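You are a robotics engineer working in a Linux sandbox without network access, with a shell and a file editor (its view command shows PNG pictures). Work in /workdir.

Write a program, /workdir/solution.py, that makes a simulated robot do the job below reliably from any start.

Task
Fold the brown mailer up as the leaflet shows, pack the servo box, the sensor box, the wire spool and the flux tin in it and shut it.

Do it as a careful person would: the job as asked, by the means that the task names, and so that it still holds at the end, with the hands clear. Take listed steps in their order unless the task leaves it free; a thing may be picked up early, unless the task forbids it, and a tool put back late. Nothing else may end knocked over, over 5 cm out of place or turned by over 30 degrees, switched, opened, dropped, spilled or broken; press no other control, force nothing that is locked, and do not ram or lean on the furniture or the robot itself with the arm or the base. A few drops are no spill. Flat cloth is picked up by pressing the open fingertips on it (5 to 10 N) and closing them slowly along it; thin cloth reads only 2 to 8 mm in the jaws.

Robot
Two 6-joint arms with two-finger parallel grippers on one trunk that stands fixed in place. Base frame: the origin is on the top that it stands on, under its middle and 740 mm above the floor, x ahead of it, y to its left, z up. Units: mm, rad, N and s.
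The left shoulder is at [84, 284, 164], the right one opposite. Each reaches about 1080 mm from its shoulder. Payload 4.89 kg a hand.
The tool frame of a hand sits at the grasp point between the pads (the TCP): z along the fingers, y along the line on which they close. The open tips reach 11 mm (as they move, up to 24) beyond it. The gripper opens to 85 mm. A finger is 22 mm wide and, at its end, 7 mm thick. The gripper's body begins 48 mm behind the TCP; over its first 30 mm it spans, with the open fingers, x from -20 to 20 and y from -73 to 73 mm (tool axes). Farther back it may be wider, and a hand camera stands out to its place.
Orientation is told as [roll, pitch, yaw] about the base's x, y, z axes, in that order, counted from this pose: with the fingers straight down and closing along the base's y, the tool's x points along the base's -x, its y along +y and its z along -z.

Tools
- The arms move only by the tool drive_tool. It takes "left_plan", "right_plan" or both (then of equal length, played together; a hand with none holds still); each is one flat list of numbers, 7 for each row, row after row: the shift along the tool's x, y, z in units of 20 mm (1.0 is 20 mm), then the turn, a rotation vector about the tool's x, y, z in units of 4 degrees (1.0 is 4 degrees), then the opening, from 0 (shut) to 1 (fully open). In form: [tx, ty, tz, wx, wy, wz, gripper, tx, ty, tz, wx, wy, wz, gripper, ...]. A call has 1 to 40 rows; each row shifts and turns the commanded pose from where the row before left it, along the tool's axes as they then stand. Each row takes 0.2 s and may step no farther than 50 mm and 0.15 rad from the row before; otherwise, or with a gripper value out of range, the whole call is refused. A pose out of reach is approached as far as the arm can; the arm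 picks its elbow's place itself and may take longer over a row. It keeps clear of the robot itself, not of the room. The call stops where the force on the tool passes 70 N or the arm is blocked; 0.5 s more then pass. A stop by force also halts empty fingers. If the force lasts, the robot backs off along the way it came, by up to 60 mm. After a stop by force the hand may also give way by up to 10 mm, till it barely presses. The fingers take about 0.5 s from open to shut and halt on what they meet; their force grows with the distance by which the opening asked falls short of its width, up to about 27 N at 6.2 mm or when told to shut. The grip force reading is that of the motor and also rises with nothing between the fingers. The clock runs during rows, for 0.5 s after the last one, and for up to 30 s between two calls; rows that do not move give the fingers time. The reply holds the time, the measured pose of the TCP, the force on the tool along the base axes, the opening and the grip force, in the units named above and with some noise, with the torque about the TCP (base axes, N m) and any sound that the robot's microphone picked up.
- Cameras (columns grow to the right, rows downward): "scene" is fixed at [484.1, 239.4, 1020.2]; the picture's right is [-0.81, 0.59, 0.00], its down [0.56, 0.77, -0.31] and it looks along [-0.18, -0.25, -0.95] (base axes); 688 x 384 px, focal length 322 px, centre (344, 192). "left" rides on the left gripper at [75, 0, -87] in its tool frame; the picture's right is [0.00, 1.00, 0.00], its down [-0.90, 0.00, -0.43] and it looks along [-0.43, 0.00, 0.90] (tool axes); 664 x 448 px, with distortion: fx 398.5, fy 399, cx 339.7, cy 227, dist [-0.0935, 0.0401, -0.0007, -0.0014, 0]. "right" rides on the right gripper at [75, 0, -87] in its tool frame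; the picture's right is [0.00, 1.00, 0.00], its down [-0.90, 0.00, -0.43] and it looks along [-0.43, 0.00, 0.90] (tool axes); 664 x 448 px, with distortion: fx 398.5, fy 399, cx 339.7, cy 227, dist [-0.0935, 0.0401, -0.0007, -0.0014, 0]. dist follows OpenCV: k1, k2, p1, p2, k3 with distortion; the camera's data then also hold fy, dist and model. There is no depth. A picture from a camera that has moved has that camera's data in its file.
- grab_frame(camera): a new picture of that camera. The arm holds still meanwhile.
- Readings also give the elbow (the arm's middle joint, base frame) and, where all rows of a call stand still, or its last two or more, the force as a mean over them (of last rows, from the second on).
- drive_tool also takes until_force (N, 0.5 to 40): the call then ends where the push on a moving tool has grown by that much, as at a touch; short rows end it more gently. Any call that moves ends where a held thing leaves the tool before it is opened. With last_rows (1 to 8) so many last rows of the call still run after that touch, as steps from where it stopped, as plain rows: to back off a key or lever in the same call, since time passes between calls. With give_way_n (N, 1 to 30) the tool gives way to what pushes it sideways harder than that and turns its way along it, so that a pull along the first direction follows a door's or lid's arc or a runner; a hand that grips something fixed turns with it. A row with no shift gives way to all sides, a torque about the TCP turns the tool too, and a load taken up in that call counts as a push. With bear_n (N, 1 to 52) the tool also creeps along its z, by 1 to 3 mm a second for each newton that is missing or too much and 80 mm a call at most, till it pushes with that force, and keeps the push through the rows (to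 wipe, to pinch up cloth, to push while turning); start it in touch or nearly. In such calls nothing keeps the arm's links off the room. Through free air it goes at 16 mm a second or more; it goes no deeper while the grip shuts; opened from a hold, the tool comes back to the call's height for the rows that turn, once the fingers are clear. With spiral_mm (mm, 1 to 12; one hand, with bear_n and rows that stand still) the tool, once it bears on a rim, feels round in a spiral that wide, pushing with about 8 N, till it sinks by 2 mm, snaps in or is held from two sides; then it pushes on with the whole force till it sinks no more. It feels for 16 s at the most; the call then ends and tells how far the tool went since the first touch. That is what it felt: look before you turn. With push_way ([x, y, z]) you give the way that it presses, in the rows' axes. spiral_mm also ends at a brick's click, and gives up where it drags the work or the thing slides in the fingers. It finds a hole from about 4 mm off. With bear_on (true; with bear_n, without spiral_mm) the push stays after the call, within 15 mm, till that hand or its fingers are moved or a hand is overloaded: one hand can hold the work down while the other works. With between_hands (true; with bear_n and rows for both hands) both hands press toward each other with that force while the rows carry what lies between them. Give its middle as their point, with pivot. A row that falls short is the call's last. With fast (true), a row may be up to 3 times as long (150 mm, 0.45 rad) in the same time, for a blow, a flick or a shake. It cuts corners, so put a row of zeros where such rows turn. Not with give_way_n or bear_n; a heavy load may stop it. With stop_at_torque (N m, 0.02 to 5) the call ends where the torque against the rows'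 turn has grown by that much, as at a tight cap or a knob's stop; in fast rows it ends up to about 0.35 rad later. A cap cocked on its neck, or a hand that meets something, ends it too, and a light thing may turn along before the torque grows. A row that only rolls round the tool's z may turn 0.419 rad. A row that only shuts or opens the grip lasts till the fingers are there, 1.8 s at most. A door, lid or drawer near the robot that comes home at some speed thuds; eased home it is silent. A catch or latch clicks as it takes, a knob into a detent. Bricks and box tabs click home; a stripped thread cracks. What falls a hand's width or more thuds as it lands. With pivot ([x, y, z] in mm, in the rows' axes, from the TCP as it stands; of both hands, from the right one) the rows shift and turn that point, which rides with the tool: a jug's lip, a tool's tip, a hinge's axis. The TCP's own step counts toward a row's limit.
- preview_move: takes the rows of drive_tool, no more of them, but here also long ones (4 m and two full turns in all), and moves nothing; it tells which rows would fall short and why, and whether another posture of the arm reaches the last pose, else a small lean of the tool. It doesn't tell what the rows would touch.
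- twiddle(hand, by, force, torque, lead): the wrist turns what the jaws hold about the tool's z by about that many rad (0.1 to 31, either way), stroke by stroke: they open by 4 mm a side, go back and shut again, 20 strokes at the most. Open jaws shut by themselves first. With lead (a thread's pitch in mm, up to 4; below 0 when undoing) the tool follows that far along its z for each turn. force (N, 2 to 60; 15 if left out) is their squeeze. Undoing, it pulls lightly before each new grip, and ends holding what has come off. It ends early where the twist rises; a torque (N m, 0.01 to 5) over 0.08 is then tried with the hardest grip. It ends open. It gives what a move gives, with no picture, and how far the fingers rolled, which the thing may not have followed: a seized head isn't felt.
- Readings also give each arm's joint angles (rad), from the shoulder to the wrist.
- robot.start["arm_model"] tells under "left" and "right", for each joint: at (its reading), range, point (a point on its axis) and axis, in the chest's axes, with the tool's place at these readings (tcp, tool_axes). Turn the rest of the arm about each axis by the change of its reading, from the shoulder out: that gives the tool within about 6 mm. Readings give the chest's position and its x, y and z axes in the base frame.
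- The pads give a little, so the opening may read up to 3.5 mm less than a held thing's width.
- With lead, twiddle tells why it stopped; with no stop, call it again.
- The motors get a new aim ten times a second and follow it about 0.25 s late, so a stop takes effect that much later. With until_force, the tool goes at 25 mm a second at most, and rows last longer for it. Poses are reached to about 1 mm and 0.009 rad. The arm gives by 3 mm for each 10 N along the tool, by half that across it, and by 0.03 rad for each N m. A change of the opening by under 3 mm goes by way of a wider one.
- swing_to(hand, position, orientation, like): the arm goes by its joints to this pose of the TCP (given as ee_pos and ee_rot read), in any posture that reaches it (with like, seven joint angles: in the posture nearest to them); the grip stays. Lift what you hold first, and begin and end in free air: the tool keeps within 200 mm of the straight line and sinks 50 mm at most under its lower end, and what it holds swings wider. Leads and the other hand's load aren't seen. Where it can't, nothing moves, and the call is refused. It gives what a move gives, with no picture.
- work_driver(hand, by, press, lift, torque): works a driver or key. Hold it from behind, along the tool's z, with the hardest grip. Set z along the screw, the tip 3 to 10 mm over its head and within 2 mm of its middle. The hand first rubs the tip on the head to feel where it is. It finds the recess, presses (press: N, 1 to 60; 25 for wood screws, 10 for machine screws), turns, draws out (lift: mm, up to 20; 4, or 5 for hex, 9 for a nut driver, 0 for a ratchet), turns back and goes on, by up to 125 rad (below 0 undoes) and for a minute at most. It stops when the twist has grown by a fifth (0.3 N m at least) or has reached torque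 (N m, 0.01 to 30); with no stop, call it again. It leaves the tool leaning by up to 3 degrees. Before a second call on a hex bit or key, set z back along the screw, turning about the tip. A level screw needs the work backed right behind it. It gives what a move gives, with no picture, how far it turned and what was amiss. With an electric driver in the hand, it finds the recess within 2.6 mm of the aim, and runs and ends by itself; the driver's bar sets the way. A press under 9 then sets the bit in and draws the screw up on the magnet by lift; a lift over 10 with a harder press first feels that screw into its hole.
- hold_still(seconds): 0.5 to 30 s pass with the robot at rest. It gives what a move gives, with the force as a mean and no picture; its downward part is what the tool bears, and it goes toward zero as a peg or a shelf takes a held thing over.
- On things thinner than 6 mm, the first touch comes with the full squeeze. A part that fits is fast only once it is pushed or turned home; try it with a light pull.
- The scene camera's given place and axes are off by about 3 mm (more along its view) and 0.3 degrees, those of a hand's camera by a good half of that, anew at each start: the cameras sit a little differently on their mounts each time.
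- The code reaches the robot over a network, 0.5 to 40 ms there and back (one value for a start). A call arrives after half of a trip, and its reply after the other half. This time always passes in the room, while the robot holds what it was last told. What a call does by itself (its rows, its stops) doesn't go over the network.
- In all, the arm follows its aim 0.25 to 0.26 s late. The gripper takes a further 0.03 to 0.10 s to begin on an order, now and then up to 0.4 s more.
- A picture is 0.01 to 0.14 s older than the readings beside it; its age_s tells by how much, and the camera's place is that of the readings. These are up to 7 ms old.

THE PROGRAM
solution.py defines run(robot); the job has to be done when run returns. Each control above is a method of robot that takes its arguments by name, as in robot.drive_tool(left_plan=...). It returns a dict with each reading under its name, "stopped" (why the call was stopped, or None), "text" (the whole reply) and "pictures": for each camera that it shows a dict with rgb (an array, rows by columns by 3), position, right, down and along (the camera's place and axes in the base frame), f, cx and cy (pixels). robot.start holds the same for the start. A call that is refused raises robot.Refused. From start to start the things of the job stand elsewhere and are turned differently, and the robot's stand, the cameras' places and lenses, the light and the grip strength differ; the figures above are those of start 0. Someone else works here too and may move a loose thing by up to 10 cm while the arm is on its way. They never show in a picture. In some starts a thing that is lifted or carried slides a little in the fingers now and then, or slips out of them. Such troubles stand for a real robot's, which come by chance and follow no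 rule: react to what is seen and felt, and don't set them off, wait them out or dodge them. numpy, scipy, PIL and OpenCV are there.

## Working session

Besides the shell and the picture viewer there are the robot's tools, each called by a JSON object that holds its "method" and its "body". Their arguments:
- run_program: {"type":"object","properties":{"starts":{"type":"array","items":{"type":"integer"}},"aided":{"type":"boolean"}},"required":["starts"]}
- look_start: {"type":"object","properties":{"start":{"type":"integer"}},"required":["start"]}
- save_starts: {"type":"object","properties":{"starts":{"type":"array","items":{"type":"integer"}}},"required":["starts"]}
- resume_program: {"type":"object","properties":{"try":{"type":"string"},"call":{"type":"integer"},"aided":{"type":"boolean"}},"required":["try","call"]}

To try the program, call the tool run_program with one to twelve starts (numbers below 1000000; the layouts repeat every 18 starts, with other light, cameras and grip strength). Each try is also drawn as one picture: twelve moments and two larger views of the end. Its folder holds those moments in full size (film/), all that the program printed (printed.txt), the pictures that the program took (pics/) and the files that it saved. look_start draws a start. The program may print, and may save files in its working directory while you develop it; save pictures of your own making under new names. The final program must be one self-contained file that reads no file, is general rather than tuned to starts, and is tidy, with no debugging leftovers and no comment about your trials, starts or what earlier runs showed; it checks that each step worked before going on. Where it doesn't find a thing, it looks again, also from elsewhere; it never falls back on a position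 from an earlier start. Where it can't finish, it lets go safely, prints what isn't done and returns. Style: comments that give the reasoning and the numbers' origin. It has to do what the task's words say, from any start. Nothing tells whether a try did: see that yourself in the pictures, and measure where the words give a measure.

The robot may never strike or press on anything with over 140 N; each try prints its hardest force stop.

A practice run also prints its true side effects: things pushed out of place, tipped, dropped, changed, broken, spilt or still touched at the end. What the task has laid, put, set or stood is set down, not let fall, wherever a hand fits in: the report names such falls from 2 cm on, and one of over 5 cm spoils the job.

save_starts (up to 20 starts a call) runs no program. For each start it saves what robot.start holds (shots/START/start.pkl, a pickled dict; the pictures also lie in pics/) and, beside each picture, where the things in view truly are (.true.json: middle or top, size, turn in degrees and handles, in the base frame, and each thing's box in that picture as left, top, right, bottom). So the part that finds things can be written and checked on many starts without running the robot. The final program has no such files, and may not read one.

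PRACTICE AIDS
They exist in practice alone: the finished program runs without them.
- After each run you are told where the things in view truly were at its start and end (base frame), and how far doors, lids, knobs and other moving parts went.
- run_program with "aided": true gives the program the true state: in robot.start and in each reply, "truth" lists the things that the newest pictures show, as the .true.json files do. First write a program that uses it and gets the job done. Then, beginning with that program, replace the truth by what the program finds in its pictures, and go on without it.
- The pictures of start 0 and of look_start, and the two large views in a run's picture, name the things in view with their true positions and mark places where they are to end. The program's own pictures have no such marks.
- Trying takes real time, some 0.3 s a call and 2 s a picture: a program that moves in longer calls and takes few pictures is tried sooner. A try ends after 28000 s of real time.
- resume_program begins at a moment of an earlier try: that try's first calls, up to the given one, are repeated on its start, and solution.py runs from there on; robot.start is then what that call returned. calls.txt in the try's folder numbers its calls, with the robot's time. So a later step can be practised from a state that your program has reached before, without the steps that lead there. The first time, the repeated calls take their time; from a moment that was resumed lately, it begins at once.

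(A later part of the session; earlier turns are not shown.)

```bash
cd /workdir; cat src/10_math.py src/20_arm.py src/30_mailer.py
```

```text
import functools
import itertools

import cv2
import numpy as np
from scipy import ndimage
from scipy.sparse.csgraph import dijkstra
from scipy.spatial.transform import Rotation

# Units: mm, N, s; angles of hinges and tool leans in degrees, all others in rad.
EX, EY, EZ = np.eye(3)
HANDS = ("left", "right")
OTHER = {"left": "right", "right": "left"}
TOOL_DOWN = np.diag([-1.0, 1.0, -1.0])  # the tool's axes at roll = pitch = yaw = 0


class Trouble(Exception):
    """A step cannot be done, or did not work."""


def unit(v):
    v = np.asarray(v, float)
    return v / np.linalg.norm(v, axis=-1, keepdims=True)


def length(v):
    return np.sqrt(np.einsum("...i,...i", v, v))


def turn(axis, degrees):
    return Rotation.from_rotvec(np.asarray(axis, float) * np.radians(degrees)).as_matrix()


def heading(degrees):
    return np.array([np.cos(np.radians(degrees)), np.sin(np.radians(degrees)), 0.0])


def wrap(degrees, period=360.0):
    return (degrees + period / 2) % period - period / 2


def tool_axes(camera_side, lean=0.0, lean_side=0.0):
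    """Axes of a tool that points down with its camera toward one heading, and whose
    wrist is then leant by so many degrees toward another."""
    x = heading(camera_side)
    upright = np.column_stack([x, np.cross(-EZ, x), -EZ])
    return turn(np.cross(EZ, heading(lean_side)), lean) @ upright


# ---------------------------------------------------------------------------- the arms
# Link lengths and joint ranges are those of robot.start["arm_model"]. The left arm is
# the right one's mirror image, so the formulas are written for the right one.
ARM_BASE = np.array([60.0, -420.0, 164.0])
UPPER_ARM, FOREARM, SIDE_STEP, WRIST_STEP, WRIST_TO_TCP = 425.0, 392.0, 134.0, 100.0, 242.0
JOINT_RANGE = np.array([[-2.967, 2.967], [-1.658, 1.954], [0.035, 2.862],
                        [-1.151, 4.764], [-2.967, 2.967], [-3.054, 3.054]])
MIRROR = {"right": np.ones(3), "left": np.array([1.0, -1.0, 1.0])}
FULL_OPENING = 85.0


def _arm_plane(q1):
    zero = np.zeros_like(q1)
    return (np.stack([np.cos(q1), np.sin(q1), zero], -1),
            np.stack([-np.sin(q1), np.cos(q1), zero], -1))


def _dot(a, b):
    return np.einsum("...i,...i", a, b)


def inverse_kinematics(hand, p, R):
    """Joint angles (elbow up) for arrays of TCP poses, and the slack that is left to the
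    nearest joint stop or stretched posture (rad; below 0 if the pose is out of reach)."""
    m = MIRROR[hand]
    x, z = R[..., 0] * m, R[..., 2] * m
    w = p * m - WRIST_TO_TCP * z - ARM_BASE
    radius = np.hypot(w[..., 0], w[..., 1])
    q1 = np.arctan2(w[..., 1], w[..., 0]) - np.arcsin(SIDE_STEP / np.maximum(radius, 140))
    out, side = _arm_plane(q1)
    q5 = np.arccos(np.clip(_dot(z, side), -1, 1))
    pitch = np.arctan2(-_dot(z, out), -z[..., 2])
    step = out * np.cos(pitch)[..., None] - EZ * np.sin(pitch)[..., None]
    q6 = np.arctan2(_dot(x, np.cross(step, z)), -_dot(x, step))
    a, b = _dot(w - WRIST_STEP * step, out), (w - WRIST_STEP * step)[..., 2]
    cos3 = (a * a + b * b - UPPER_ARM ** 2 - FOREARM ** 2) / (2 * UPPER_ARM * FOREARM)
    q3 = np.arccos(np.clip(cos3, -1, 1))
    q2 = np.arctan2(a, b) - np.arctan2(FOREARM * np.sin(q3), UPPER_ARM + FOREARM * np.cos(q3))
    q = np.stack([q1, q2, q3, q2 + q3 - pitch, q5, q6], -1)
    return q, np.minimum(joint_slack(q), (radius - 175) / 100)


def joint_slack(q):
    stops = np.minimum(q - JOINT_RANGE[:, 0], JOINT_RANGE[:, 1] - q).min(-1) - 0.06
    # With a straight elbow or wrist small tool steps need fast joints.
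    singular = np.minimum(q[..., 2] - 0.4, 1.2 - np.abs(q[..., 4] - np.pi / 2))
    return np.minimum(stops, singular)


# The links are wrapped in balls: (link, place along it from 0 to 1, radius).
LINK_BALLS = ([("foot", t, 72) for t in (0.15, 0.55, 1)] + [("shoulder", t, 64) for t in (0.5, 1.1)]
              + [("upper", t, 52) for t in np.linspace(0.15, 0.85, 6)]
              + [("elbow", t, 60) for t in (-0.1, 0.45, 0.9)]
              + [("fore", t, 42) for t in np.linspace(0.15, 0.87, 7)]
              + [("wrist1", t, 45) for t in (-0.12, 0.45, 1)]
              + [("wrist2", t, 45) for t in (-0.25, 0.4, 1)]
              + [("flange", t, 44) for t in (-0.15, 0.5)])
LINK_RADII = np.array([r for _, _, r in LINK_BALLS], float)
LINK_NAMES = np.array([name for name, _, _ in LINK_BALLS])
LINK_ENDS = {"foot": (0, 1), "shoulder": (1, 2), "upper": (2, 3), "elbow": (3, 4), "fore": (4, 5),
             "wrist1": (5, 6), "wrist2": (6, 7), "flange": (7, 8)}
LINK_WEIGHTS = np.array([(1 - t) * np.eye(9)[LINK_ENDS[name][0]] + t * np.eye(9)[LINK_ENDS[name][1]]
                         for name, t, _ in LINK_BALLS])
LOW_LINKS = np.isin(LINK_NAMES, ("foot", "shoulder", "upper"))
FIXED_LINKS = LINK_NAMES == "foot"
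WRIST_LINKS = np.isin(LINK_NAMES, ("wrist1", "wrist2", "flange"))


def forward_kinematics(hand, q):
    """TCP position, tool axes and the centres of the link balls for arrays of joint angles."""
    q1, q2, q3, q4, q5, q6 = (q[..., i, None] for i in range(6))
    out, side = _arm_plane(q[..., 0])
    pitch = q2 + q3 - q4
    step = out * np.cos(pitch) - EZ * np.sin(pitch)
    z = side * np.cos(q5) - (out * np.sin(pitch) + EZ * np.cos(pitch)) * np.sin(q5)
    x = np.cross(step, z) * np.sin(q6) - step * np.cos(q6)
    base = ARM_BASE + 0 * out
    shoulder = base + 138 * side
    upper_end = shoulder + UPPER_ARM * (out * np.sin(q2) + EZ * np.cos(q2))
    elbow = upper_end - 131 * side
    wrist1 = elbow + FOREARM * (out * np.sin(q2 + q3) + EZ * np.cos(q2 + q3))
    wrist2 = wrist1 + 127 * side
    wrist3 = wrist2 + WRIST_STEP * step
    balls = LINK_WEIGHTS @ np.stack([base * [1, 1, 0], base, shoulder, upper_end, elbow, wrist1, wrist2, wrist3,
                                     wrist3 + 100 * z], -2)
    m = MIRROR[hand]
    x, z, p = x * m, z * m, (wrist3 + WRIST_TO_TCP * z) * m
    return p, np.stack([x, np.cross(z, x), z], -1), balls * m


def tip_reach(opening):
    """How far the fingertips stand beyond the TCP: they swing on links 57 mm long, from
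    11 mm when open to 24 mm when shut."""
    return 10.9 + (np.sqrt(57.15 ** 2 - (opening / 2 - 4.9) ** 2) - 43.04) * 0.942


PAD_BALLS = 12  # the first balls of the gripper are its pads, which are meant to touch things


@functools.lru_cache(64)
def gripper_balls(opening):
    """Centres (tool axes) and radii of balls that wrap the gripper and its camera."""
    y, e = opening / 2, tip_reach(opening)
    swing = 0.8 * (1 - opening / FULL_OPENING)
    knuckle = np.array([0, 30.6 + 31.5 * np.cos(swing), -84 + 28 * np.sin(swing), 14])
    heel = np.array([0, y + 24, e - 58, 13])
    finger = [(x, y + dy, e - back, r) for dy, back, r in ((3, 4.5, 4.5), (7, 15, 7), (7, 30, 8))
              for x in (r - 11, 11 - r)]
    finger += [(0, y + 15, e - 47, 13.5), heel, (heel + knuckle) / 2, knuckle]
    finger += [(x, (y + 21) / 2, (e - 122) / 2, 12) for x in (-8, 8)] + [(0, 22, -84, 20)]
    balls = [(x, s * across, z, r) for x, across, z, r in finger for s in (-1, 1)]
    balls += [(0, 0, -68, 18), (0, 0, -120, 41), (0, 0, -160, 42), (-40, 0, -92, 21), (-40, 0, -112, 21),
              (80, 0, -92, 23), (52, 0, -112, 15)]
    balls = np.array(balls, float)
    return balls[:, :3], balls[:, 3]


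@functools.lru_cache(64)
def rough_gripper_balls(opening):
    """A few bigger balls, for first siftings."""
    y = opening / 2
    balls = np.array([(0, s * across, z, r) for s in (-1, 1) for across, z, r in ((y + 5, -8, 13), (y / 2 + 32, -58, 20))]
                     + [(0, 0, -115, 43), (0, 0, -160, 42), (-38, 0, -102, 23), (80, 0, -92, 23)], float)
    return balls[:, :3], balls[:, 3]


def place_gripper(p, R, opening, rough=False):
    centres, radii = (rough_gripper_balls if rough else gripper_balls)(opening)
    return p[..., None, :] + centres @ np.swapaxes(R, -1, -2), radii


def ball_gap(a, ra, b, rb):
    """Least gap between two sets of balls (their leading dimensions broadcast)."""
    squares = _dot(a, a)[..., :, None] + _dot(b, b)[..., None, :] - 2 * a @ np.swapaxes(b, -1, -2)
    return (np.sqrt(np.maximum(squares, 0)) - ra[:, None] - rb).min((-1, -2))


# ---------------------------------------------------------------------------- the mailer
class Slab:
    """A convex outline in the x-y plane of a frame, so thick to either side."""

    def __init__(self, origin, axes, outline, half):
        self.origin, self.axes, self.half = np.asarray(origin, float), axes, half
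        self.outline = np.asarray(outline, float)
        edges = np.roll(self.outline, -1, 0) - self.outline
        normals = unit(edges[:, ::-1] * [1, -1])
        if normals[0] @ (self.outline[0] - self.outline.mean(0)) < 0:
            normals = -normals
        self.normals, self.offsets = normals, _dot(normals, self.outline)

    def at(self, x, y, z=0.0):
        return self.origin + self.axes @ [x, y, z]

    def corners(self, z=0.0):
        return self.origin + self.outline @ self.axes[:, :2].T + z * self.axes[:, 2]

    def distance(self, points):
        local = (points - self.origin) @ self.axes
        beside = (local[..., :2] @ self.normals.T - self.offsets).max(-1)
        above = np.abs(local[..., 2]) - self.half
        return np.hypot(np.maximum(beside, 0), np.maximum(above, 0)) + np.minimum(np.maximum(beside, above), 0)


def rectangle(x0, x1, y0, y1):
    return [(x0, y0), (x1, y0), (x1, y1), (x0, y1)]


def slab_gap(slabs, centres, radii):
    gap = np.full(centres.shape[:-2], 1e3)
    for slab in slabs:
        gap = np.minimum(gap, (slab.distance(centres) - radii).min(-1))
    return gap


# The blank, as measured in the hand cameras' pictures. Its frame has the origin under the
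# middle of the floor panel, x along the long side and y toward the lid.
CARD = 3.0
WALL_Y, SIDE_X, EAR_X, WING_X = 56.4, 93.2, 90.0, 82.0
WALL_HEIGHT = 58.1
LID_Y, TUCK_Y, TUCK_END = 114.4, 224.1, 277.0
TOP_X, INNER_X, INNER_END = 151.3, 158.2, 214.0
DOUBLE_WALL_X = SIDE_X - (INNER_X - TOP_X) / 2
SIDES = (1, -1)


def _panels():
    """name: (parent, a point of its crease, the way it points from there, outline)."""
    tuck = [(78, TUCK_Y), (78, 255), (75, 266), (67, 274), (56, TUCK_END)]
    panels = {
        "floor": (None, (0, 0), (0, 1), rectangle(-SIDE_X, SIDE_X, -WALL_Y, WALL_Y)),
        "front": ("floor", (0, -WALL_Y), (0, -1), rectangle(-EAR_X, EAR_X, -WALL_Y - WALL_HEIGHT, -WALL_Y)),
        "back": ("floor", (0, WALL_Y), (0, 1), rectangle(-EAR_X, EAR_X, WALL_Y, LID_Y)),
        "lid": ("back", (0, LID_Y), (0, 1), rectangle(-83, 83, LID_Y, TUCK_Y)),
        "tuck": ("lid", (0, TUCK_Y), (0, 1), tuck + [(-x, y) for x, y in tuck[::-1]]),
    }
    ear = np.array([(EAR_X, 60), (141.5, 60), (141.5, 97), (117, 111), (EAR_X, 112)])
    wing = np.array([(WING_X, 116), (100, 123), (110, 131), (120, 143), (132, 165), (132, 202), (WING_X, 219)])
    inner = np.array([(INNER_X, -54), (INNER_END, -51), (INNER_END, 51), (INNER_X, 54)])
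    for s in SIDES:
        flip = np.array([s, 1])
        panels["front ear", s] = ("front", (s * EAR_X, -86), (s, 0), ear * flip * [1, -1])
        panels["back ear", s] = ("back", (s * EAR_X, 86), (s, 0), ear * flip)
        panels["wing", s] = ("lid", (s * WING_X, 180), (s, 0), wing * flip)
        panels["outer", s] = ("floor", (s * SIDE_X, 0), (s, 0), rectangle(SIDE_X, TOP_X, -58, 58) * flip)
        panels["top", s] = (("outer", s), (s * TOP_X, 0), (s, 0), rectangle(TOP_X, INNER_X, -54, 54) * flip)
        panels["inner", s] = (("top", s), (s * INNER_X, 0), (s, 0), inner * flip)
    return panels


PANELS = _panels()
FLAT = {name: 0.0 for name in PANELS}


def fold_up(folds, origin=np.zeros(3), axes=np.eye(3)):
    """The panels as slabs for these crease angles. Each slab keeps the flat blank's x and y
    as its own coordinates, and its z points out of the card's inner face."""
    slabs = {}
    for name, (parent, crease, way, outline) in PANELS.items():
        if parent is None:
            slabs[name] = Slab(origin + axes[:, 2] * CARD / 2, axes, outline, CARD / 2)
        else:
            R = slabs[parent].axes @ turn((way[1], -way[0], 0), folds[name])
            slabs[name] = Slab(slabs[parent].at(*crease) - R @ [*crease, 0], R, outline, CARD / 2)
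    return slabs


class Mailer:
    """Where the mailer stands on the table, and how far each crease is folded."""

    def __init__(self, x, y, yaw, folds=FLAT):
        self.origin, self.yaw, self.folds = np.array([x, y, 0.0]), yaw, dict(folds)
        self.axes = turn(EZ, yaw)

    def moved(self, x, y, yaw):
        return Mailer(x, y, yaw, self.folds)

    def folded(self, changes):
        return Mailer(*self.origin[:2], self.yaw, {**self.folds, **changes})

    def slabs(self):
        return fold_up(self.folds, self.origin, self.axes)

    def to_base(self, p, R):
        return self.origin + p @ self.axes.T, self.axes @ R

    def from_base(self, p):
        return (p - self.origin) @ self.axes
```

```bash
cd /workdir; cat src/40_plan.py src/50_robot.py
```

```text
# ---------------------------------------------------------------------------- keeping clear
# Gaps to be kept (mm). The robot stops an arm short of its own parts, so these need more
# room than the contact alone would.
ROOM_GAP, CARD_GAP, SELF_GAP, HANDS_GAP = 15.0, 3.0, 25.0, 14.0

# The camera mast between the arms: a foot and a bracket (balls), and a pole that leans backward.
MAST_FOOT = np.array([(0, 0, 20, 54), (0, 0, 60, 40), (-60, 0, 95, 32), (-20, 0, 95, 32), (25, 0, 95, 32)], float)
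POLE_START, POLE_WAY, POLE_RADIUS = np.array([-12.0, 0, 110]), unit([-0.245, 0, 1]), 22.0


def mast_gap(centres, radii):
    offset = centres - POLE_START
    pole = length(offset - np.maximum(offset @ POLE_WAY, 0)[..., None] * POLE_WAY) - POLE_RADIUS - radii
    return np.minimum(pole.min(-1), ball_gap(centres, radii, MAST_FOOT[:, :3], MAST_FOOT[:, 3]))


class Room:
    """The table top, the walls, and the things that stand on the table, all as slabs."""

    def __init__(self, table, walls, things):
        self.table, self.walls, self.things = table, walls, things

    def on_table(self, points):
        """How far points lie inside the table's edges."""
        return (self.table.offsets - ((points - self.table.origin) @ self.table.axes[:, :2]) @ self.table.normals.T).min(-1)

    def arm_slack(self, hand, q, opening, rough=False):
        """By how much arrays of postures keep more than the due gaps to the room and to the
        arm's own links (mm); also their balls, those of the gripper first."""
        p, R, links = forward_kinematics(hand, q)
        grip, grip_radii = place_gripper(p, R, opening, rough)
        balls, radii = np.concatenate([grip, links], -2), np.r_[grip_radii, LINK_RADII]
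        none = np.zeros(len(grip_radii), bool)
        moving, low, far = ~np.r_[none, FIXED_LINKS], np.r_[none, LOW_LINKS], np.r_[~none, WRIST_LINKS]
        moving_balls, moving_radii = balls[..., moving, :], radii[moving]
        slack = np.minimum.reduce([
            slab_gap(self.walls, moving_balls, moving_radii) - ROOM_GAP,
            slab_gap(self.things, moving_balls, moving_radii) - ROOM_GAP / 2,
            (moving_balls[..., 2] - moving_radii)[..., 4 if rough else PAD_BALLS:].min(-1) - CARD_GAP,
            mast_gap(moving_balls, moving_radii) - ROOM_GAP,
            ball_gap(balls[..., far, :], radii[far], balls[..., low, :], radii[low]) - SELF_GAP,
            100 * joint_slack(q)])
        return slack, balls, radii

    def pose_slack(self, hand, p, R, opening, rough=False):
        q, reach = inverse_kinematics(hand, p, R)
        slack, balls, radii = self.arm_slack(hand, q, opening, rough)
        return np.minimum(slack, 100 * reach), q, balls, radii


# Roughly how far (mm) the outermost part moves when each joint turns by 1 rad.
JOINT_SWEEP = np.array([700.0, 750, 550, 300, 260, 110])


def joint_line(a, b, spacing):
    steps = int(np.ceil(length((b - a) * JOINT_SWEEP) / spacing)) + 1
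    return a + np.linspace(0, 1, steps + 1)[:, None] * (b - a)


def find_path(hand, start, goal, slack_of):
    """Postures from start to goal, joined by straight lines in joint space, along which
    slack_of stays positive; None if there are none. A lazy road map: the shortest chain of
    random stopovers is tried, and its blocked legs are struck out."""
    ends = np.array([start, goal])
    end_slack = np.minimum(slack_of(ends) - 1, 0)

    def clear(a, b):
        line = joint_line(a, b, 14)
        # An end that is in a tight spot may be left or entered as long as it gets no tighter.
        near = length((line[:, None] - ends) * JOINT_SWEEP) < 150
        return bool(np.all(slack_of(line) >= (near * end_slack).min(1)))

    if clear(start, goal):
        return [start, goal]
    rng = np.random.default_rng(0)
    for count, spread in ((120, 1.0), (300, 2.0)):
        p, R, _ = forward_kinematics(hand, start + rng.uniform(-0.3, 1.3, (count, 1)).clip(0, 1) * (goal - start))
        p = p + rng.normal(size=(count, 3)) * 60 * spread + EZ * rng.uniform(0, 200, (count, 1))
        R = Rotation.from_rotvec(rng.normal(size=(count, 3)) * 0.15 * spread).as_matrix() @ R
        q, reach = inverse_kinematics(hand, p, R)
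        nodes = np.vstack([ends, q[(reach > 0) & (slack_of(q) > 5)]])
        cost = length((nodes[:, None] - nodes) * JOINT_SWEEP) + 60
        tried = set()
        for _ in range(250):
            before = dijkstra(cost, indices=1, return_predecessors=True)[1]
            if before[0] < 0:
                break
            chain = [0]
            while chain[-1] != 1:
                chain.append(before[chain[-1]])
            for i, j in zip(chain, chain[1:]):
                if (i, j) not in tried and not clear(nodes[i], nodes[j]):
                    cost[i, j] = cost[j, i] = 0
                    break
                tried.add((i, j))
            else:
                return list(nodes[chain])
    return None


# ---------------------------------------------------------------------------- driving
class Arms:
    """The robot's controls in terms of poses in the base frame.

    drive_tool's rows step on from the pose last commanded, not from the measured one, so
    that pose is kept here; its distance from the measured one is what loads a contact."""

    def __init__(self, robot):
        self.robot, self.reply = robot, robot.start
        self.aim = {hand: self.pose(hand) for hand in HANDS}
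        self.opening = {hand: min(self.width(hand), FULL_OPENING) for hand in HANDS}

    def pose(self, hand):
        R = Rotation.from_euler("xyz", self.reply[hand + "_ee_rot"]).as_matrix() @ TOOL_DOWN
        return np.array(self.reply[hand + "_ee_pos"], float), R

    def joints(self, hand):
        return np.delete(self.reply[hand + "_joint angles"], 2)  # the third of the seven is a dummy

    def width(self, hand):
        return self.reply[hand + "_gripper_width"]

    def force(self, hand):
        return np.array(self.reply.get(hand + "_mean force", self.reply[hand + "_force"]), float)

    def balls(self, hand):
        p, R, links = forward_kinematics(hand, self.joints(hand))
        grip, radii = place_gripper(p, R, min(self.width(hand), FULL_OPENING))
        return np.vstack([grip, links]), np.r_[radii, LINK_RADII]

    def drive(self, hand, poses, opening=None, step=45.0, rest=0, **options):
        """Go through the poses in straight lines, in rows of at most step mm, then stand
        for so many rows. Returns whether a touch that was asked for ended the move."""
        if opening is not None:
            self.opening[hand] = float(np.clip(opening, 0, FULL_OPENING))
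        grip = self.opening[hand] / FULL_OPENING
        p, R = self.aim[hand]
        rows, aims = [], []
        for q, Q in poses:
            twist = Rotation.from_matrix(R.T @ Q).as_rotvec()
            # Rows may be 50 mm and 0.15 rad long; slow rows also turn slowly.
            count = int(np.ceil(max(length(q - p) / step, length(twist) / min(0.14, 0.03 + step / 100), 1e-6)))
            shift, twist = (q - p) / count, twist / count
            for _ in range(count):
                rows.append([*(R.T @ shift / 20), *(np.degrees(twist) / 4), grip])
                p, R = p + shift, R @ Rotation.from_rotvec(twist).as_matrix()
                aims.append((p, R))
        rows += [[0.0] * 6 + [grip]] * rest
        aims += [(p, R)] * rest
        for first in range(0, len(rows), 40):
            batch = rows[first:first + 40]
            self.reply = self.robot.drive_tool(**{hand + "_plan": [float(x) for row in batch for x in row]}, **options)
            self.aim[hand] = aims[first + len(batch) - 1]
            stopped = self.reply["stopped"]
            if stopped or length(self.pose(hand)[0] - self.aim[hand][0]) > 16:
                self.aim[hand] = self.pose(hand)
                if stopped and "as much as was asked" in stopped:
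                    return True
                raise Trouble(f"the {hand} arm did not get through: {stopped or 'it fell short'}")
        return False

    def shift(self, hand, by, **options):
        p, R = self.aim[hand]
        return self.drive(hand, [(p + by, R)], **options)

    def follow(self, hand, path, opening=None, step=45.0):
        """Drive along a path of postures."""
        poses = []
        for a, b in zip(path, path[1:]):
            p, R, _ = forward_kinematics(hand, joint_line(a, b, 5))
            turned = Rotation.from_matrix(np.swapaxes(R[:-1], 1, 2) @ R[1:]).magnitude()
            rows = np.r_[0, np.cumsum(np.maximum(length(np.diff(p, axis=0)) / (0.88 * step), turned / 0.12))]
            marks = np.searchsorted(rows, np.linspace(0, rows[-1], int(rows[-1]) + 2)[1:] - 1e-9)
            poses += [(p[i], R[i]) for i in marks]
        self.drive(hand, poses, opening, step)

    def wait(self, seconds):
        while seconds >= 0.5:
            self.reply = self.robot.hold_still(seconds=min(seconds, 30.0))
            seconds -= 30.0

    def picture(self, camera):
        return self.robot.grab_frame(camera=camera)["pictures"][camera]
```

```bash
cd /workdir; cat src/60_moves.py
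```

```text
# ---------------------------------------------------------------------------- moves
TIP = np.array([11.0, 4.7, 23.8])  # half width, half thickness and reach of the shut fingertips


# A crease that is held for some seconds keeps this share of its bend and springs back by the rest.
SET_SHARE = 0.59


class Move:
    """One way for one hand to do a piece of work, as key poses in the mailer's frame. It comes
    in from free air at the first key and is back in free air at the last.

    A key is (position, axes, folds): folds are the crease angles that the mailer has then."""

    def __init__(self, keys, opening=0.0, touches=(), cost=0.0, **details):
        self.p, self.R = np.array([k[0] for k in keys]), np.array([k[1] for k in keys])
        self.folds = [k[2] for k in keys]
        self.openings = np.broadcast_to(opening, len(keys))
        self.opening, self.touches, self.cost = self.openings.max(), touches, cost
        self.__dict__.update(details)

    def poses(self, mailer):
        return list(zip(*mailer.to_base(self.p, self.R)))


def card_slack(slabs, p, R, opening, touches=()):
    """By how much a gripper keeps more than its due gap from the card and the table. Its pads
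    are left out for the panels that they are meant to touch, and for those that lie flat."""
    balls, radii = place_gripper(p, R, opening)
    raised = {name: slab for name, slab in slabs.items() if slab.corners()[:, 2].max() > CARD}
    free = [slab for name, slab in raised.items() if name not in touches]
    touched = [slab for name, slab in raised.items() if name in touches]
    heights = balls[..., 2] - radii
    return np.minimum.reduce([slab_gap(free, balls, radii) - CARD_GAP,
                              slab_gap(touched, balls[..., PAD_BALLS:, :], radii[PAD_BALLS:]),
                              heights[..., PAD_BALLS:].min(-1) - CARD - CARD_GAP,
                              10 * (heights.min(-1) + 1.5)])


def tip_against(R, point, way):
    """The TCP position at which the shut fingertips, pushing that way, just touch a point."""
    along = R.T[:2] @ way
    corner = R[:, :2] @ (TIP[:2] * np.tanh(4 * along))
    corner += way * (TIP[:2] @ np.abs(along) - corner @ way)
    return point - corner - TIP[2] * R[:, 2]


def flap_tool(outward, lean=0.0, sideways=0.0, spin=0.0):
    """Tool axes for work on a flap: the flat side of the fingers faces the flap, the wrist
    leans away from it and sideways along its crease."""
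    out = heading(outward)
    return turn(np.cross(EZ, out), lean) @ turn(out, sideways) @ tool_axes(outward + spin)


def pushing(folds, slab, way, edge, R, overlap, rides):
    """The key at which the fingers push a panel at the point edge of its free rim, reaching
    past the rim by overlap. If the rim rides on fingers that stand steeper than the panel,
    the overlap is taken along them."""
    rim, inward = slab.at(*edge, -CARD / 2), slab.axes[:, 2]
    along = slab.axes[:, :2] @ way
    if rides and R[:, 2] @ inward < 0:
        across = np.cross(along, inward)
        along = -unit(R[:, 2] - across * (R[:, 2] @ across))
        inward = np.cross(across, along)
    return tip_against(R, rim - overlap * along, inward), R, folds


def backed_off(key, by, folds=None):
    """The key moved by a vector, or by a distance back along the fingers."""
    p, R, own = key
    return p + (by if np.ndim(by) else -by * R[:, 2]), R, folds or own


def presses(name, xs, ys, opening):
    """Ways to hold the blank by pressing a panel on the table with both fingertips, which are
    spread so that it cannot swivel round them."""
    moves, panel = [], fold_up(FLAT)[name]
    for x, y, side, lean in itertools.product(xs, ys, range(0, 360, 30), (0, 15, -15, 28, -28, 40, -40)):
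        R = tool_axes(side, lean, side)
        tips = np.array([x, y, CARD + TIP[0] * abs(np.sin(np.radians(lean)))])
        both = tips[:2] + np.outer(SIDES, R[:2, 1]) * opening / 2
        if (both @ panel.normals.T - panel.offsets).max() < -12:
            key = tips - tip_reach(opening) * R[:, 2], R, None
            above = backed_off(key, 8 * EZ)
            moves.append(Move([backed_off(above, 90), backed_off(above, 30), above, key], opening,
                              cost=abs(lean) / 20, clamps=False))
    return moves


def clamps(s):
    """Ways to hold the box by a finished double wall, which is 10 mm thick."""
    moves = []
    for y, camera, lean in itertools.product((0, -20, 20), (90, -90), (0, 15, 30, -15)):
        R = tool_axes(camera, lean, -90)
        key = np.array([s * DOUBLE_WALL_X, y, 50.0]) - (TIP[2] - 22) * R[:, 2], R, None
        moves.append(Move([backed_off(key, 100), backed_off(key, 50), backed_off(key, 15), key], 36,
                          cost=abs(lean) / 20 + abs(y) / 50, clamps=True))
    return moves


ON_FLOOR, NARROWLY_ON_FLOOR = (presses("floor", (-54, -27, 0, 27, 54), (-28, 0, 28), opening) for opening in (54, 20))
ON_LID = presses("lid", (-30, 0, 30), (180, 200), 54)
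ON_OUTER = {s: [m for opening in (20, 40) for m in presses(("outer", s), (s * 108, s * 122), (-24, -12, 0, 12), opening)] for s in SIDES}
ON_INNER = {s: presses(("inner", s), (s * 172, s * 195), (-10, 0), 54) for s in SIDES}
ON_DOUBLE_WALL = {s: clamps(s) for s in SIDES}


def picks(folds, names, edges, angle, newtons):
    """Ways to start a flap that lies flat: the fingertips press on its rim, toward its crease
    (or pair of creases), and take it up by friction. The lift itself is done by feel."""
    moves, out = [], np.array([*PANELS[names[-1]][2], 0.0])
    outward, raised = np.degrees(np.arctan2(out[1], out[0])), {**folds, **{n: angle / len(names) for n in names}}
    crease = np.mean([PANELS[n][1] for n in names], 0)
    for edge, sideways, spin in itertools.product(edges, (0, 12, -12, 24, -24), (0, 180)):
        R = flap_tool(outward, 0, sideways, spin)
        low = np.array([0, 0, TIP[1] * abs(np.sin(np.radians(sideways)))]) - TIP[2] * R[:, 2] + TIP[0] * out
        start = np.array([*edge, 0.0]) + low + 6 * out + 6 * EZ, R, folds
        end = fold_up(raised)[names[-1]].at(*edge, -CARD / 2) + low, R, raised
        free = backed_off(end, 28 * out)
        moves.append(Move([backed_off(start, 60 * EZ), start, end, free, backed_off(free, 40 * EZ)], touches=names,
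                          cost=abs(sideways) / 12, angle=angle, out=out, radius=(edge - crease) @ out[:2], newtons=newtons))
    return moves


def between(folds, changes, count):
    """So many steps of folds, ending at the changed ones."""
    return [{**folds, **{name: folds[name] + t * (angle - folds[name]) for name, angle in changes.items()}}
            for t in np.arange(1, count + 1) / count]


def sweeps(stages, peak, ways, touches, rides=True, heights=None, leave=16):
    """Moves that push a flap through a list of stages, each (folds, the panel pushed, how far
    from the flap's rim), and pause at the peak one. Each way is (a point of the rim, the
    tool's axes at the start and at the peak, a cost)."""
    slabs = [fold_up(folds)[name] for folds, name, _ in stages]
    way = PANELS[stages[0][1]][2]
    first_push, last_push = slabs[0].axes[:, 2], slabs[-1].axes[:, 2]
    turned = np.arccos(np.clip([slab.axes[:, 2] @ first_push for slab in slabs], -1, 1))
    moves = []
    for edge, first, last, cost in ways:
        twist = Rotation.from_matrix(last @ first.T).as_rotvec()
        tools = Rotation.from_rotvec(np.minimum(turned / 1.8, 1)[:, None] * twist).as_matrix() @ first
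        keys = [pushing(folds, slab, way, edge, R, overlap, rides) for (folds, _, overlap), slab, R in zip(stages, slabs, tools)]
        if heights is not None:
            keys = [(p * [1, 1, 0] + EZ * (h + TIP @ np.abs(R[2])), R, folds) for (p, R, folds), h in zip(keys, heights)]
        near = backed_off(keys[0], -16 * unit(first_push * [1, 1, 0] if first_push[2] > 0 else first_push))
        free = backed_off(keys[-1], -leave * last_push)
        moves.append(Move([backed_off(near, 60), near] + keys + [free, backed_off(free, 70)], touches=touches,
                          cost=cost, peak=peak + 2))
    return moves


def stages_of(name, overlap, folds, changes, count, last_overlap=None):
    overlaps = np.linspace(overlap, overlap if last_overlap is None else last_overlap, count + 1)[1:]
    return [(f, name, o) for f, o in zip(between(folds, changes, count), overlaps)]


# A wall stays upright only after it was bent to 150 degrees. From 135 on its ears meet the side
# flaps and have to bend backward, which takes 11 N; the arm gives by 3 degrees' worth under that.
WALL_OVERBEND, EARS_FOULED = 153.0, -30.0


def overbent(folds, wall):
    return {**folds, wall: WALL_OVERBEND, **{(wall + " ear", s): EARS_FOULED for s in SIDES}}


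def sprung_back(folds, before):
    return {name: SET_SHARE * angle if angle != before[name] else angle for name, angle in folds.items()}


def front_pushes(folds):
    """At the end the fingertips slide toward the crease, so that they press nearly straight down."""
    over, peak = {**folds, "front": 130}, overbent(folds, "front")
    there = [(folds, "front", 11)] + stages_of("front", 11, folds, over, 8) + stages_of("front", 11, over, peak, 3, 19)
    back = stages_of("front", 19, peak, sprung_back(peak, folds), 4, 11)
    ways = [((x, -WALL_Y - WALL_HEIGHT), *[flap_tool(-90, lean, sideways, spin)] * 2, abs(sideways) / 12 + abs(lean - 15) / 20)
            for x, lean, sideways, spin in itertools.product((-50, -30, 30, 50), (0, 15, 30), (0, 20, -20), (0, 180))]
    return sweeps(there + back, len(there) - 1, ways, ["front"])


LID_STOPPED = 100.0  # how steep the lid stands while it leans on the holding hand


def back_pushes(folds):
    """The back wall is raised by the lid and the tuck flap on it: a push on the far end of such
    a chain bends the crease with the longest lever, and the others only give a little. Then the
    fingertips slide down and overbend the wall itself. The holding hand stops the lid meanwhile,
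    so that it is bent backward and stays out of the way from then on."""
    loaded = {**folds, "back": folds["back"] + 12, "lid": folds["lid"] + 9, "tuck": folds["tuck"] + 4}
    up, slid = {**loaded, "back": 92}, {**folds, "back": LID_STOPPED, "lid": 0}
    peak = {**overbent(folds, "back"), "lid": LID_STOPPED - WALL_OVERBEND}
    rest = sprung_back(peak, folds)
    eased = {**rest, "back": 122}
    there = ([(folds, "tuck", 15), (loaded, "tuck", 15)] + stages_of("tuck", 15, loaded, up, 8)
             + [({**up, "back": 94}, "lid", 58), ({**slid, "back": 97, "lid": 5}, "lid", 110), (slid, "back", 174)]
             + stages_of("back", 174, slid, {**slid, "back": 130, "lid": LID_STOPPED - 130}, 3)
             + stages_of("back", 174, {**slid, "back": 130, "lid": LID_STOPPED - 130}, peak, 3, 184))
    back = (stages_of("back", 184, peak, eased, 3, 174) + [({**eased, "back": 118}, "lid", 130)]
            + stages_of("lid", 70, {**eased, "back": 118}, rest, 3))
    ways = [((x, TUCK_END), flap_tool(90, lean, sideways, spin), flap_tool(90, last_lean, sideways, spin),
             abs(sideways) / 12 + abs(x) / 40)
            for x, (lean, last_lean), sideways, spin in itertools.product(
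                (0, -35, 35), ((12, 12), (25, 12), (25, 25)), (0, 20, -20), (0, 180))]
    return sweeps(there + back, len(there) - 1, ways, ["tuck", "lid", "back"], leave=50)


def lid_stops(folds):
    """The holds on the floor that the lid or its tuck flap just meets at that steepness."""
    slabs = fold_up({**folds, "back": WALL_OVERBEND, "lid": LID_STOPPED - WALL_OVERBEND})
    return [hold for hold in ON_FLOOR
            if -16 < slab_gap([slabs["lid"], slabs["tuck"]], *place_gripper(hold.p[3], hold.R[3], hold.opening)) < -2]


def ear_pushes(folds, name, angle=150):
    """An ear is pushed low down and with sinking fingertips, or it would pull its wall over backward."""
    s, toward, peak = name[1], np.sign(PANELS[name][1][1]), {**folds, name: angle}
    stages = ([(folds, name, 13)] + stages_of(name, 13, folds, peak, 10)
              + stages_of(name, 13, peak, sprung_back(peak, folds), 3))
    out, inward = (0 if s > 0 else 180), -s * toward
    leans = [(lean, aside) * 2 for lean, aside in ((0, 0), (15, 0), (28, 0), (40, 0), (20, 50), (20, -50))]
    leans += [(lean, 0, 25, 45) for lean in (0, 20, 35)]
    ways = [((s * 141.5, toward * 74), tool_axes(side, lean, out + inward * aside), tool_axes(side, last_lean, out + inward * last_aside),
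             (lean + last_lean) / 60) for (lean, aside, last_lean, last_aside), side in itertools.product(leans, range(0, 360, 30))]
    return sweeps(stages, 10, ways, [name], rides=False, heights=[20] * 7 + list(np.linspace(18, 8, 7)))


def side_rolls(folds, s):
    """The side flap comes up about its innermost crease till it meets the ears, and then rolls over."""
    outer, top, inner = ("outer", s), ("top", s), ("inner", s)
    loaded = {**folds, outer: folds[outer] + 12, top: folds[top] + 6, inner: folds[inner] + 6}
    upright = {**loaded, outer: 90}
    rolled = {**upright, top: 50, inner: 86}
    there = ([(folds, inner, 14), (loaded, inner, 14)] + stages_of(inner, 14, loaded, upright, 6)
             + stages_of(inner, 14, upright, rolled, 6))
    outward = 0 if s > 0 else 180
    ways = [((s * INNER_END, y), flap_tool(outward, 30, s * sideways, spin), flap_tool(outward, lean, s * sideways, spin),
             abs(sideways) / 12 + abs(y) / 12)
            for y, lean, sideways, spin in itertools.product((0, -12), (0, 15), (0, 12, 24, -12), (0, 180))]
    return sweeps(there + stages_of(inner, 14, rolled, sprung_back(rolled, folds), 5), len(there) - 1, ways, [inner, top])


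def side_pinches(folds, s):
    """One finger of the open hand presses the rolled flap down into the box, the other comes
    down outside; then they squeeze the double wall, which sets its tabs in their slots."""
    outer, top, inner = ("outer", s), ("top", s), ("inner", s)
    pressed = [folds] + between(folds, {outer: 90, top: 62, inner: 62}, 5)
    squeezed = between(pressed[-1], {top: 90, inner: 90}, 4)
    pads = [fold_up(f)[inner].at(s * (INNER_END - 15), 0, -CARD / 2)[[0, 2]] * [s, 1] for f in pressed + squeezed]
    outside = [inside + 66 for inside, _ in pads[:6]] + list(SIDE_X + CARD / 2 + np.array([12, 7, 3, 0]))
    moves = []
    for y, sideways, camera in itertools.product((0, -10), (0, 12, 24, -12), (90, -90)):
        R = tool_axes(camera, sideways, -90)
        keys, openings = [], []
        for f, (inside, height), out in zip(pressed + squeezed, pads, outside):
            tips = np.array([s * (inside + out) / 2, y, max(height, 20) + TIP[0] * abs(np.sin(np.radians(sideways)))])
            keys.append((tips - tip_reach(out - inside) * R[:, 2], R, f))
            openings.append(out - inside)
        keys = [backed_off(keys[0], 60), backed_off(keys[0], 15)] + keys + [keys[-1], backed_off(keys[-1], 70)]
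        moves.append(Move(keys, [66, 66] + openings + [30, 30], [outer, top, inner, ("front ear", s), ("back ear", s)],
                          abs(sideways) / 12 + abs(y) / 12))
    return moves


class Choice:
    """Moves of one kind, with their costs and a few of their keys for a first sifting."""

    def __init__(self, moves, costs, keys):
        self.moves, self.costs, self.opening = moves, costs, max(m.opening for m in moves)
        self.p, self.R = np.array([m.p[keys] for m in moves]), np.array([m.R[keys] for m in moves])

    def sift(self, room, mailer, hand, among):
        """Rough merits (minus infinity where a move is ruled out) and the arm's balls."""
        merit, among = np.full(len(self.moves), -np.inf), np.flatnonzero(among)
        q, reach = inverse_kinematics(hand, *mailer.to_base(self.p[among], self.R[among]))
        among, q = among[reach.min(1) > 0], q[reach.min(1) > 0]
        slack, balls, radii = room.arm_slack(hand, q, self.opening, rough=True)
        merit[among] = comfort(slack.min(1) + 3) - self.costs[among]
        return merit, dict(zip(among, balls)), radii


class Task:
    """The moves of a working hand and, if it needs one, the holds that go with them. Whatever
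    does not depend on where the mailer stands is worked out here, once."""

    def __init__(self, moves, holds=(), leaning=()):
        self.held, self.work, self.holds = bool(holds), None, None
        self.stages, openings, touches = moves[0].folds, moves[0].openings, moves[0].touches
        p, R = np.array([m.p for m in moves]), np.array([m.R for m in moves])
        slack = np.full(len(moves), 1e3)
        for k, folds in enumerate(self.stages):
            alive = slack > 0
            slack[alive] = np.minimum(slack[alive], card_slack(fold_up(folds), p[alive, k], R[alive, k], openings[k], touches))
        keys = np.unique(np.linspace(0, len(self.stages) - 1, 5).astype(int))
        self.work = self._choice(moves, slack, keys)
        if holds and self.work:
            self._match_holds(holds, leaning)

    @staticmethod
    def _choice(moves, slack, keys):
        costs = np.array([m.cost for m in moves]) + np.maximum(5 - slack, 0)
        return Choice([m for m, s in zip(moves, slack) if s > 0], costs[slack > 0], keys) if slack.max() > 0 else None

    def _match_holds(self, holds, leaning):
        # A hold comes in before the work, stays through it and leaves after it.
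        p, R = np.array([h.p for h in holds]), np.array([h.R for h in holds])
        openings, slack, stages = np.array([h.opening for h in holds]), np.full(len(holds), 1e3), self.stages
        for folds, key in [(f, 3) for f in stages[-3:0:-2]] + [(f, k) for f in (stages[-1], stages[0]) for k in (2, 1, 0)]:
            slabs = {name: slab for name, slab in fold_up(folds).items() if key < 3 or name not in leaning}
            for width in np.unique(openings):
                alive = (slack > 0) & (openings == width)
                slack[alive] = np.minimum(slack[alive], card_slack(slabs, p[alive, key], R[alive, key], width))
        self.holds = self._choice(holds, slack, [3])
        if self.holds:
            holder, radii = place_gripper(self.holds.p[:, 0], self.holds.R[:, 0], self.holds.opening, rough=True)
            worker, own = place_gripper(np.array([m.p[::2] for m in self.work.moves]),
                                        np.array([m.R[::2] for m in self.work.moves]), self.work.opening, rough=True)
            self.pair_slack = np.array([ball_gap(w.reshape(-1, 3), np.tile(own, len(w)), holder, radii)
                                        for w in worker]) - HANDS_GAP + 3

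    def staff(self, room, mailer, holding=None, hands=HANDS):
        """The best (merit, hand, move, hold) with the mailer standing so, or None. A hand that
        is already holding the mailer is gladly left where it is."""
        if not self.work or (self.held and not self.holds):
            return None
        options = [option for hand in hands for option in self._options(room, mailer, hand, holding)]
        options.sort(key=lambda option: -option[0])
        best, checked = None, {}

        def check(hand, move):
            if (hand, move) not in checked:
                slack, q, balls, radii = room.pose_slack(hand, *mailer.to_base(move.p, move.R), move.opening)
                unbroken = np.abs(np.diff(q, axis=0)).max() < 2  # no joint may wrap round its stop
                checked[hand, move] = (slack.min() if unbroken else -1), balls, radii
            return checked[hand, move]

        for rough, cost, hand, move, hold in options[:30]:
            if best and rough <= best[0] + 1:
                break
            slack, balls, radii = check(hand, move)
            merit = comfort(slack) - cost
            if hold and slack > 0:
                hold_slack, hold_balls, hold_radii = check(OTHER[hand], hold)
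                merit += comfort(hold_slack) + comfort(ball_gap(balls, radii, hold_balls[-1], hold_radii).min() - HANDS_GAP)
            if np.isfinite(merit) and (best is None or merit > best[0]):
                best = float(merit), hand, move, hold
        return best

    def _options(self, room, mailer, hand, holding):
        """The most promising (rough merit, cost, hand, move, hold) for one working hand."""
        work, holds = self.work, self.holds
        merit, work_balls, radii = work.sift(room, mailer, hand, np.ones(len(work.moves), bool))
        if not self.held:
            return [(m, work.costs[i], hand, work.moves[i], None) for i, m in enumerate(merit) if np.isfinite(m)]
        fitting = (self.pair_slack[np.isfinite(merit)] > 0).any(0)
        if not fitting.any():
            return []
        tips = mailer.origin + (holds.p[:, 0] + 20 * holds.R[:, 0, :, 2]) @ mailer.axes.T
        hold_merit, hold_balls, _ = holds.sift(room, mailer, OTHER[hand], fitting & (room.on_table(tips) > 35))
        kept = 2.5 * np.array([holding is not None and holding[:2] == (OTHER[hand], h) for h in holds.moves])
        pairs = merit[:, None] + hold_merit + kept + comfort(self.pair_slack)
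        best = np.argsort(-pairs, axis=None)[:200]
        rows, columns = np.unravel_index(best[np.isfinite(pairs.flat[best])], pairs.shape)
        if not len(rows):
            return []
        gaps = ball_gap(np.array([work_balls[i] for i in rows]), radii, np.array([hold_balls[j] for j in columns]), radii).min(1)
        totals = pairs[rows, columns] - comfort(self.pair_slack[rows, columns]) + comfort(gaps - HANDS_GAP + 3)
        return [(total, work.costs[i] + holds.costs[j] - kept[j], hand, work.moves[i], holds.moves[j])
                for total, i, j in zip(totals, rows, columns) if np.isfinite(total)]


def comfort(slack):
    """A merit for slack: none of it rules a way out, more than 15 mm brings nothing more."""
    return np.where(slack > 0, np.minimum(slack - 15, 0) / 3, -np.inf)
```

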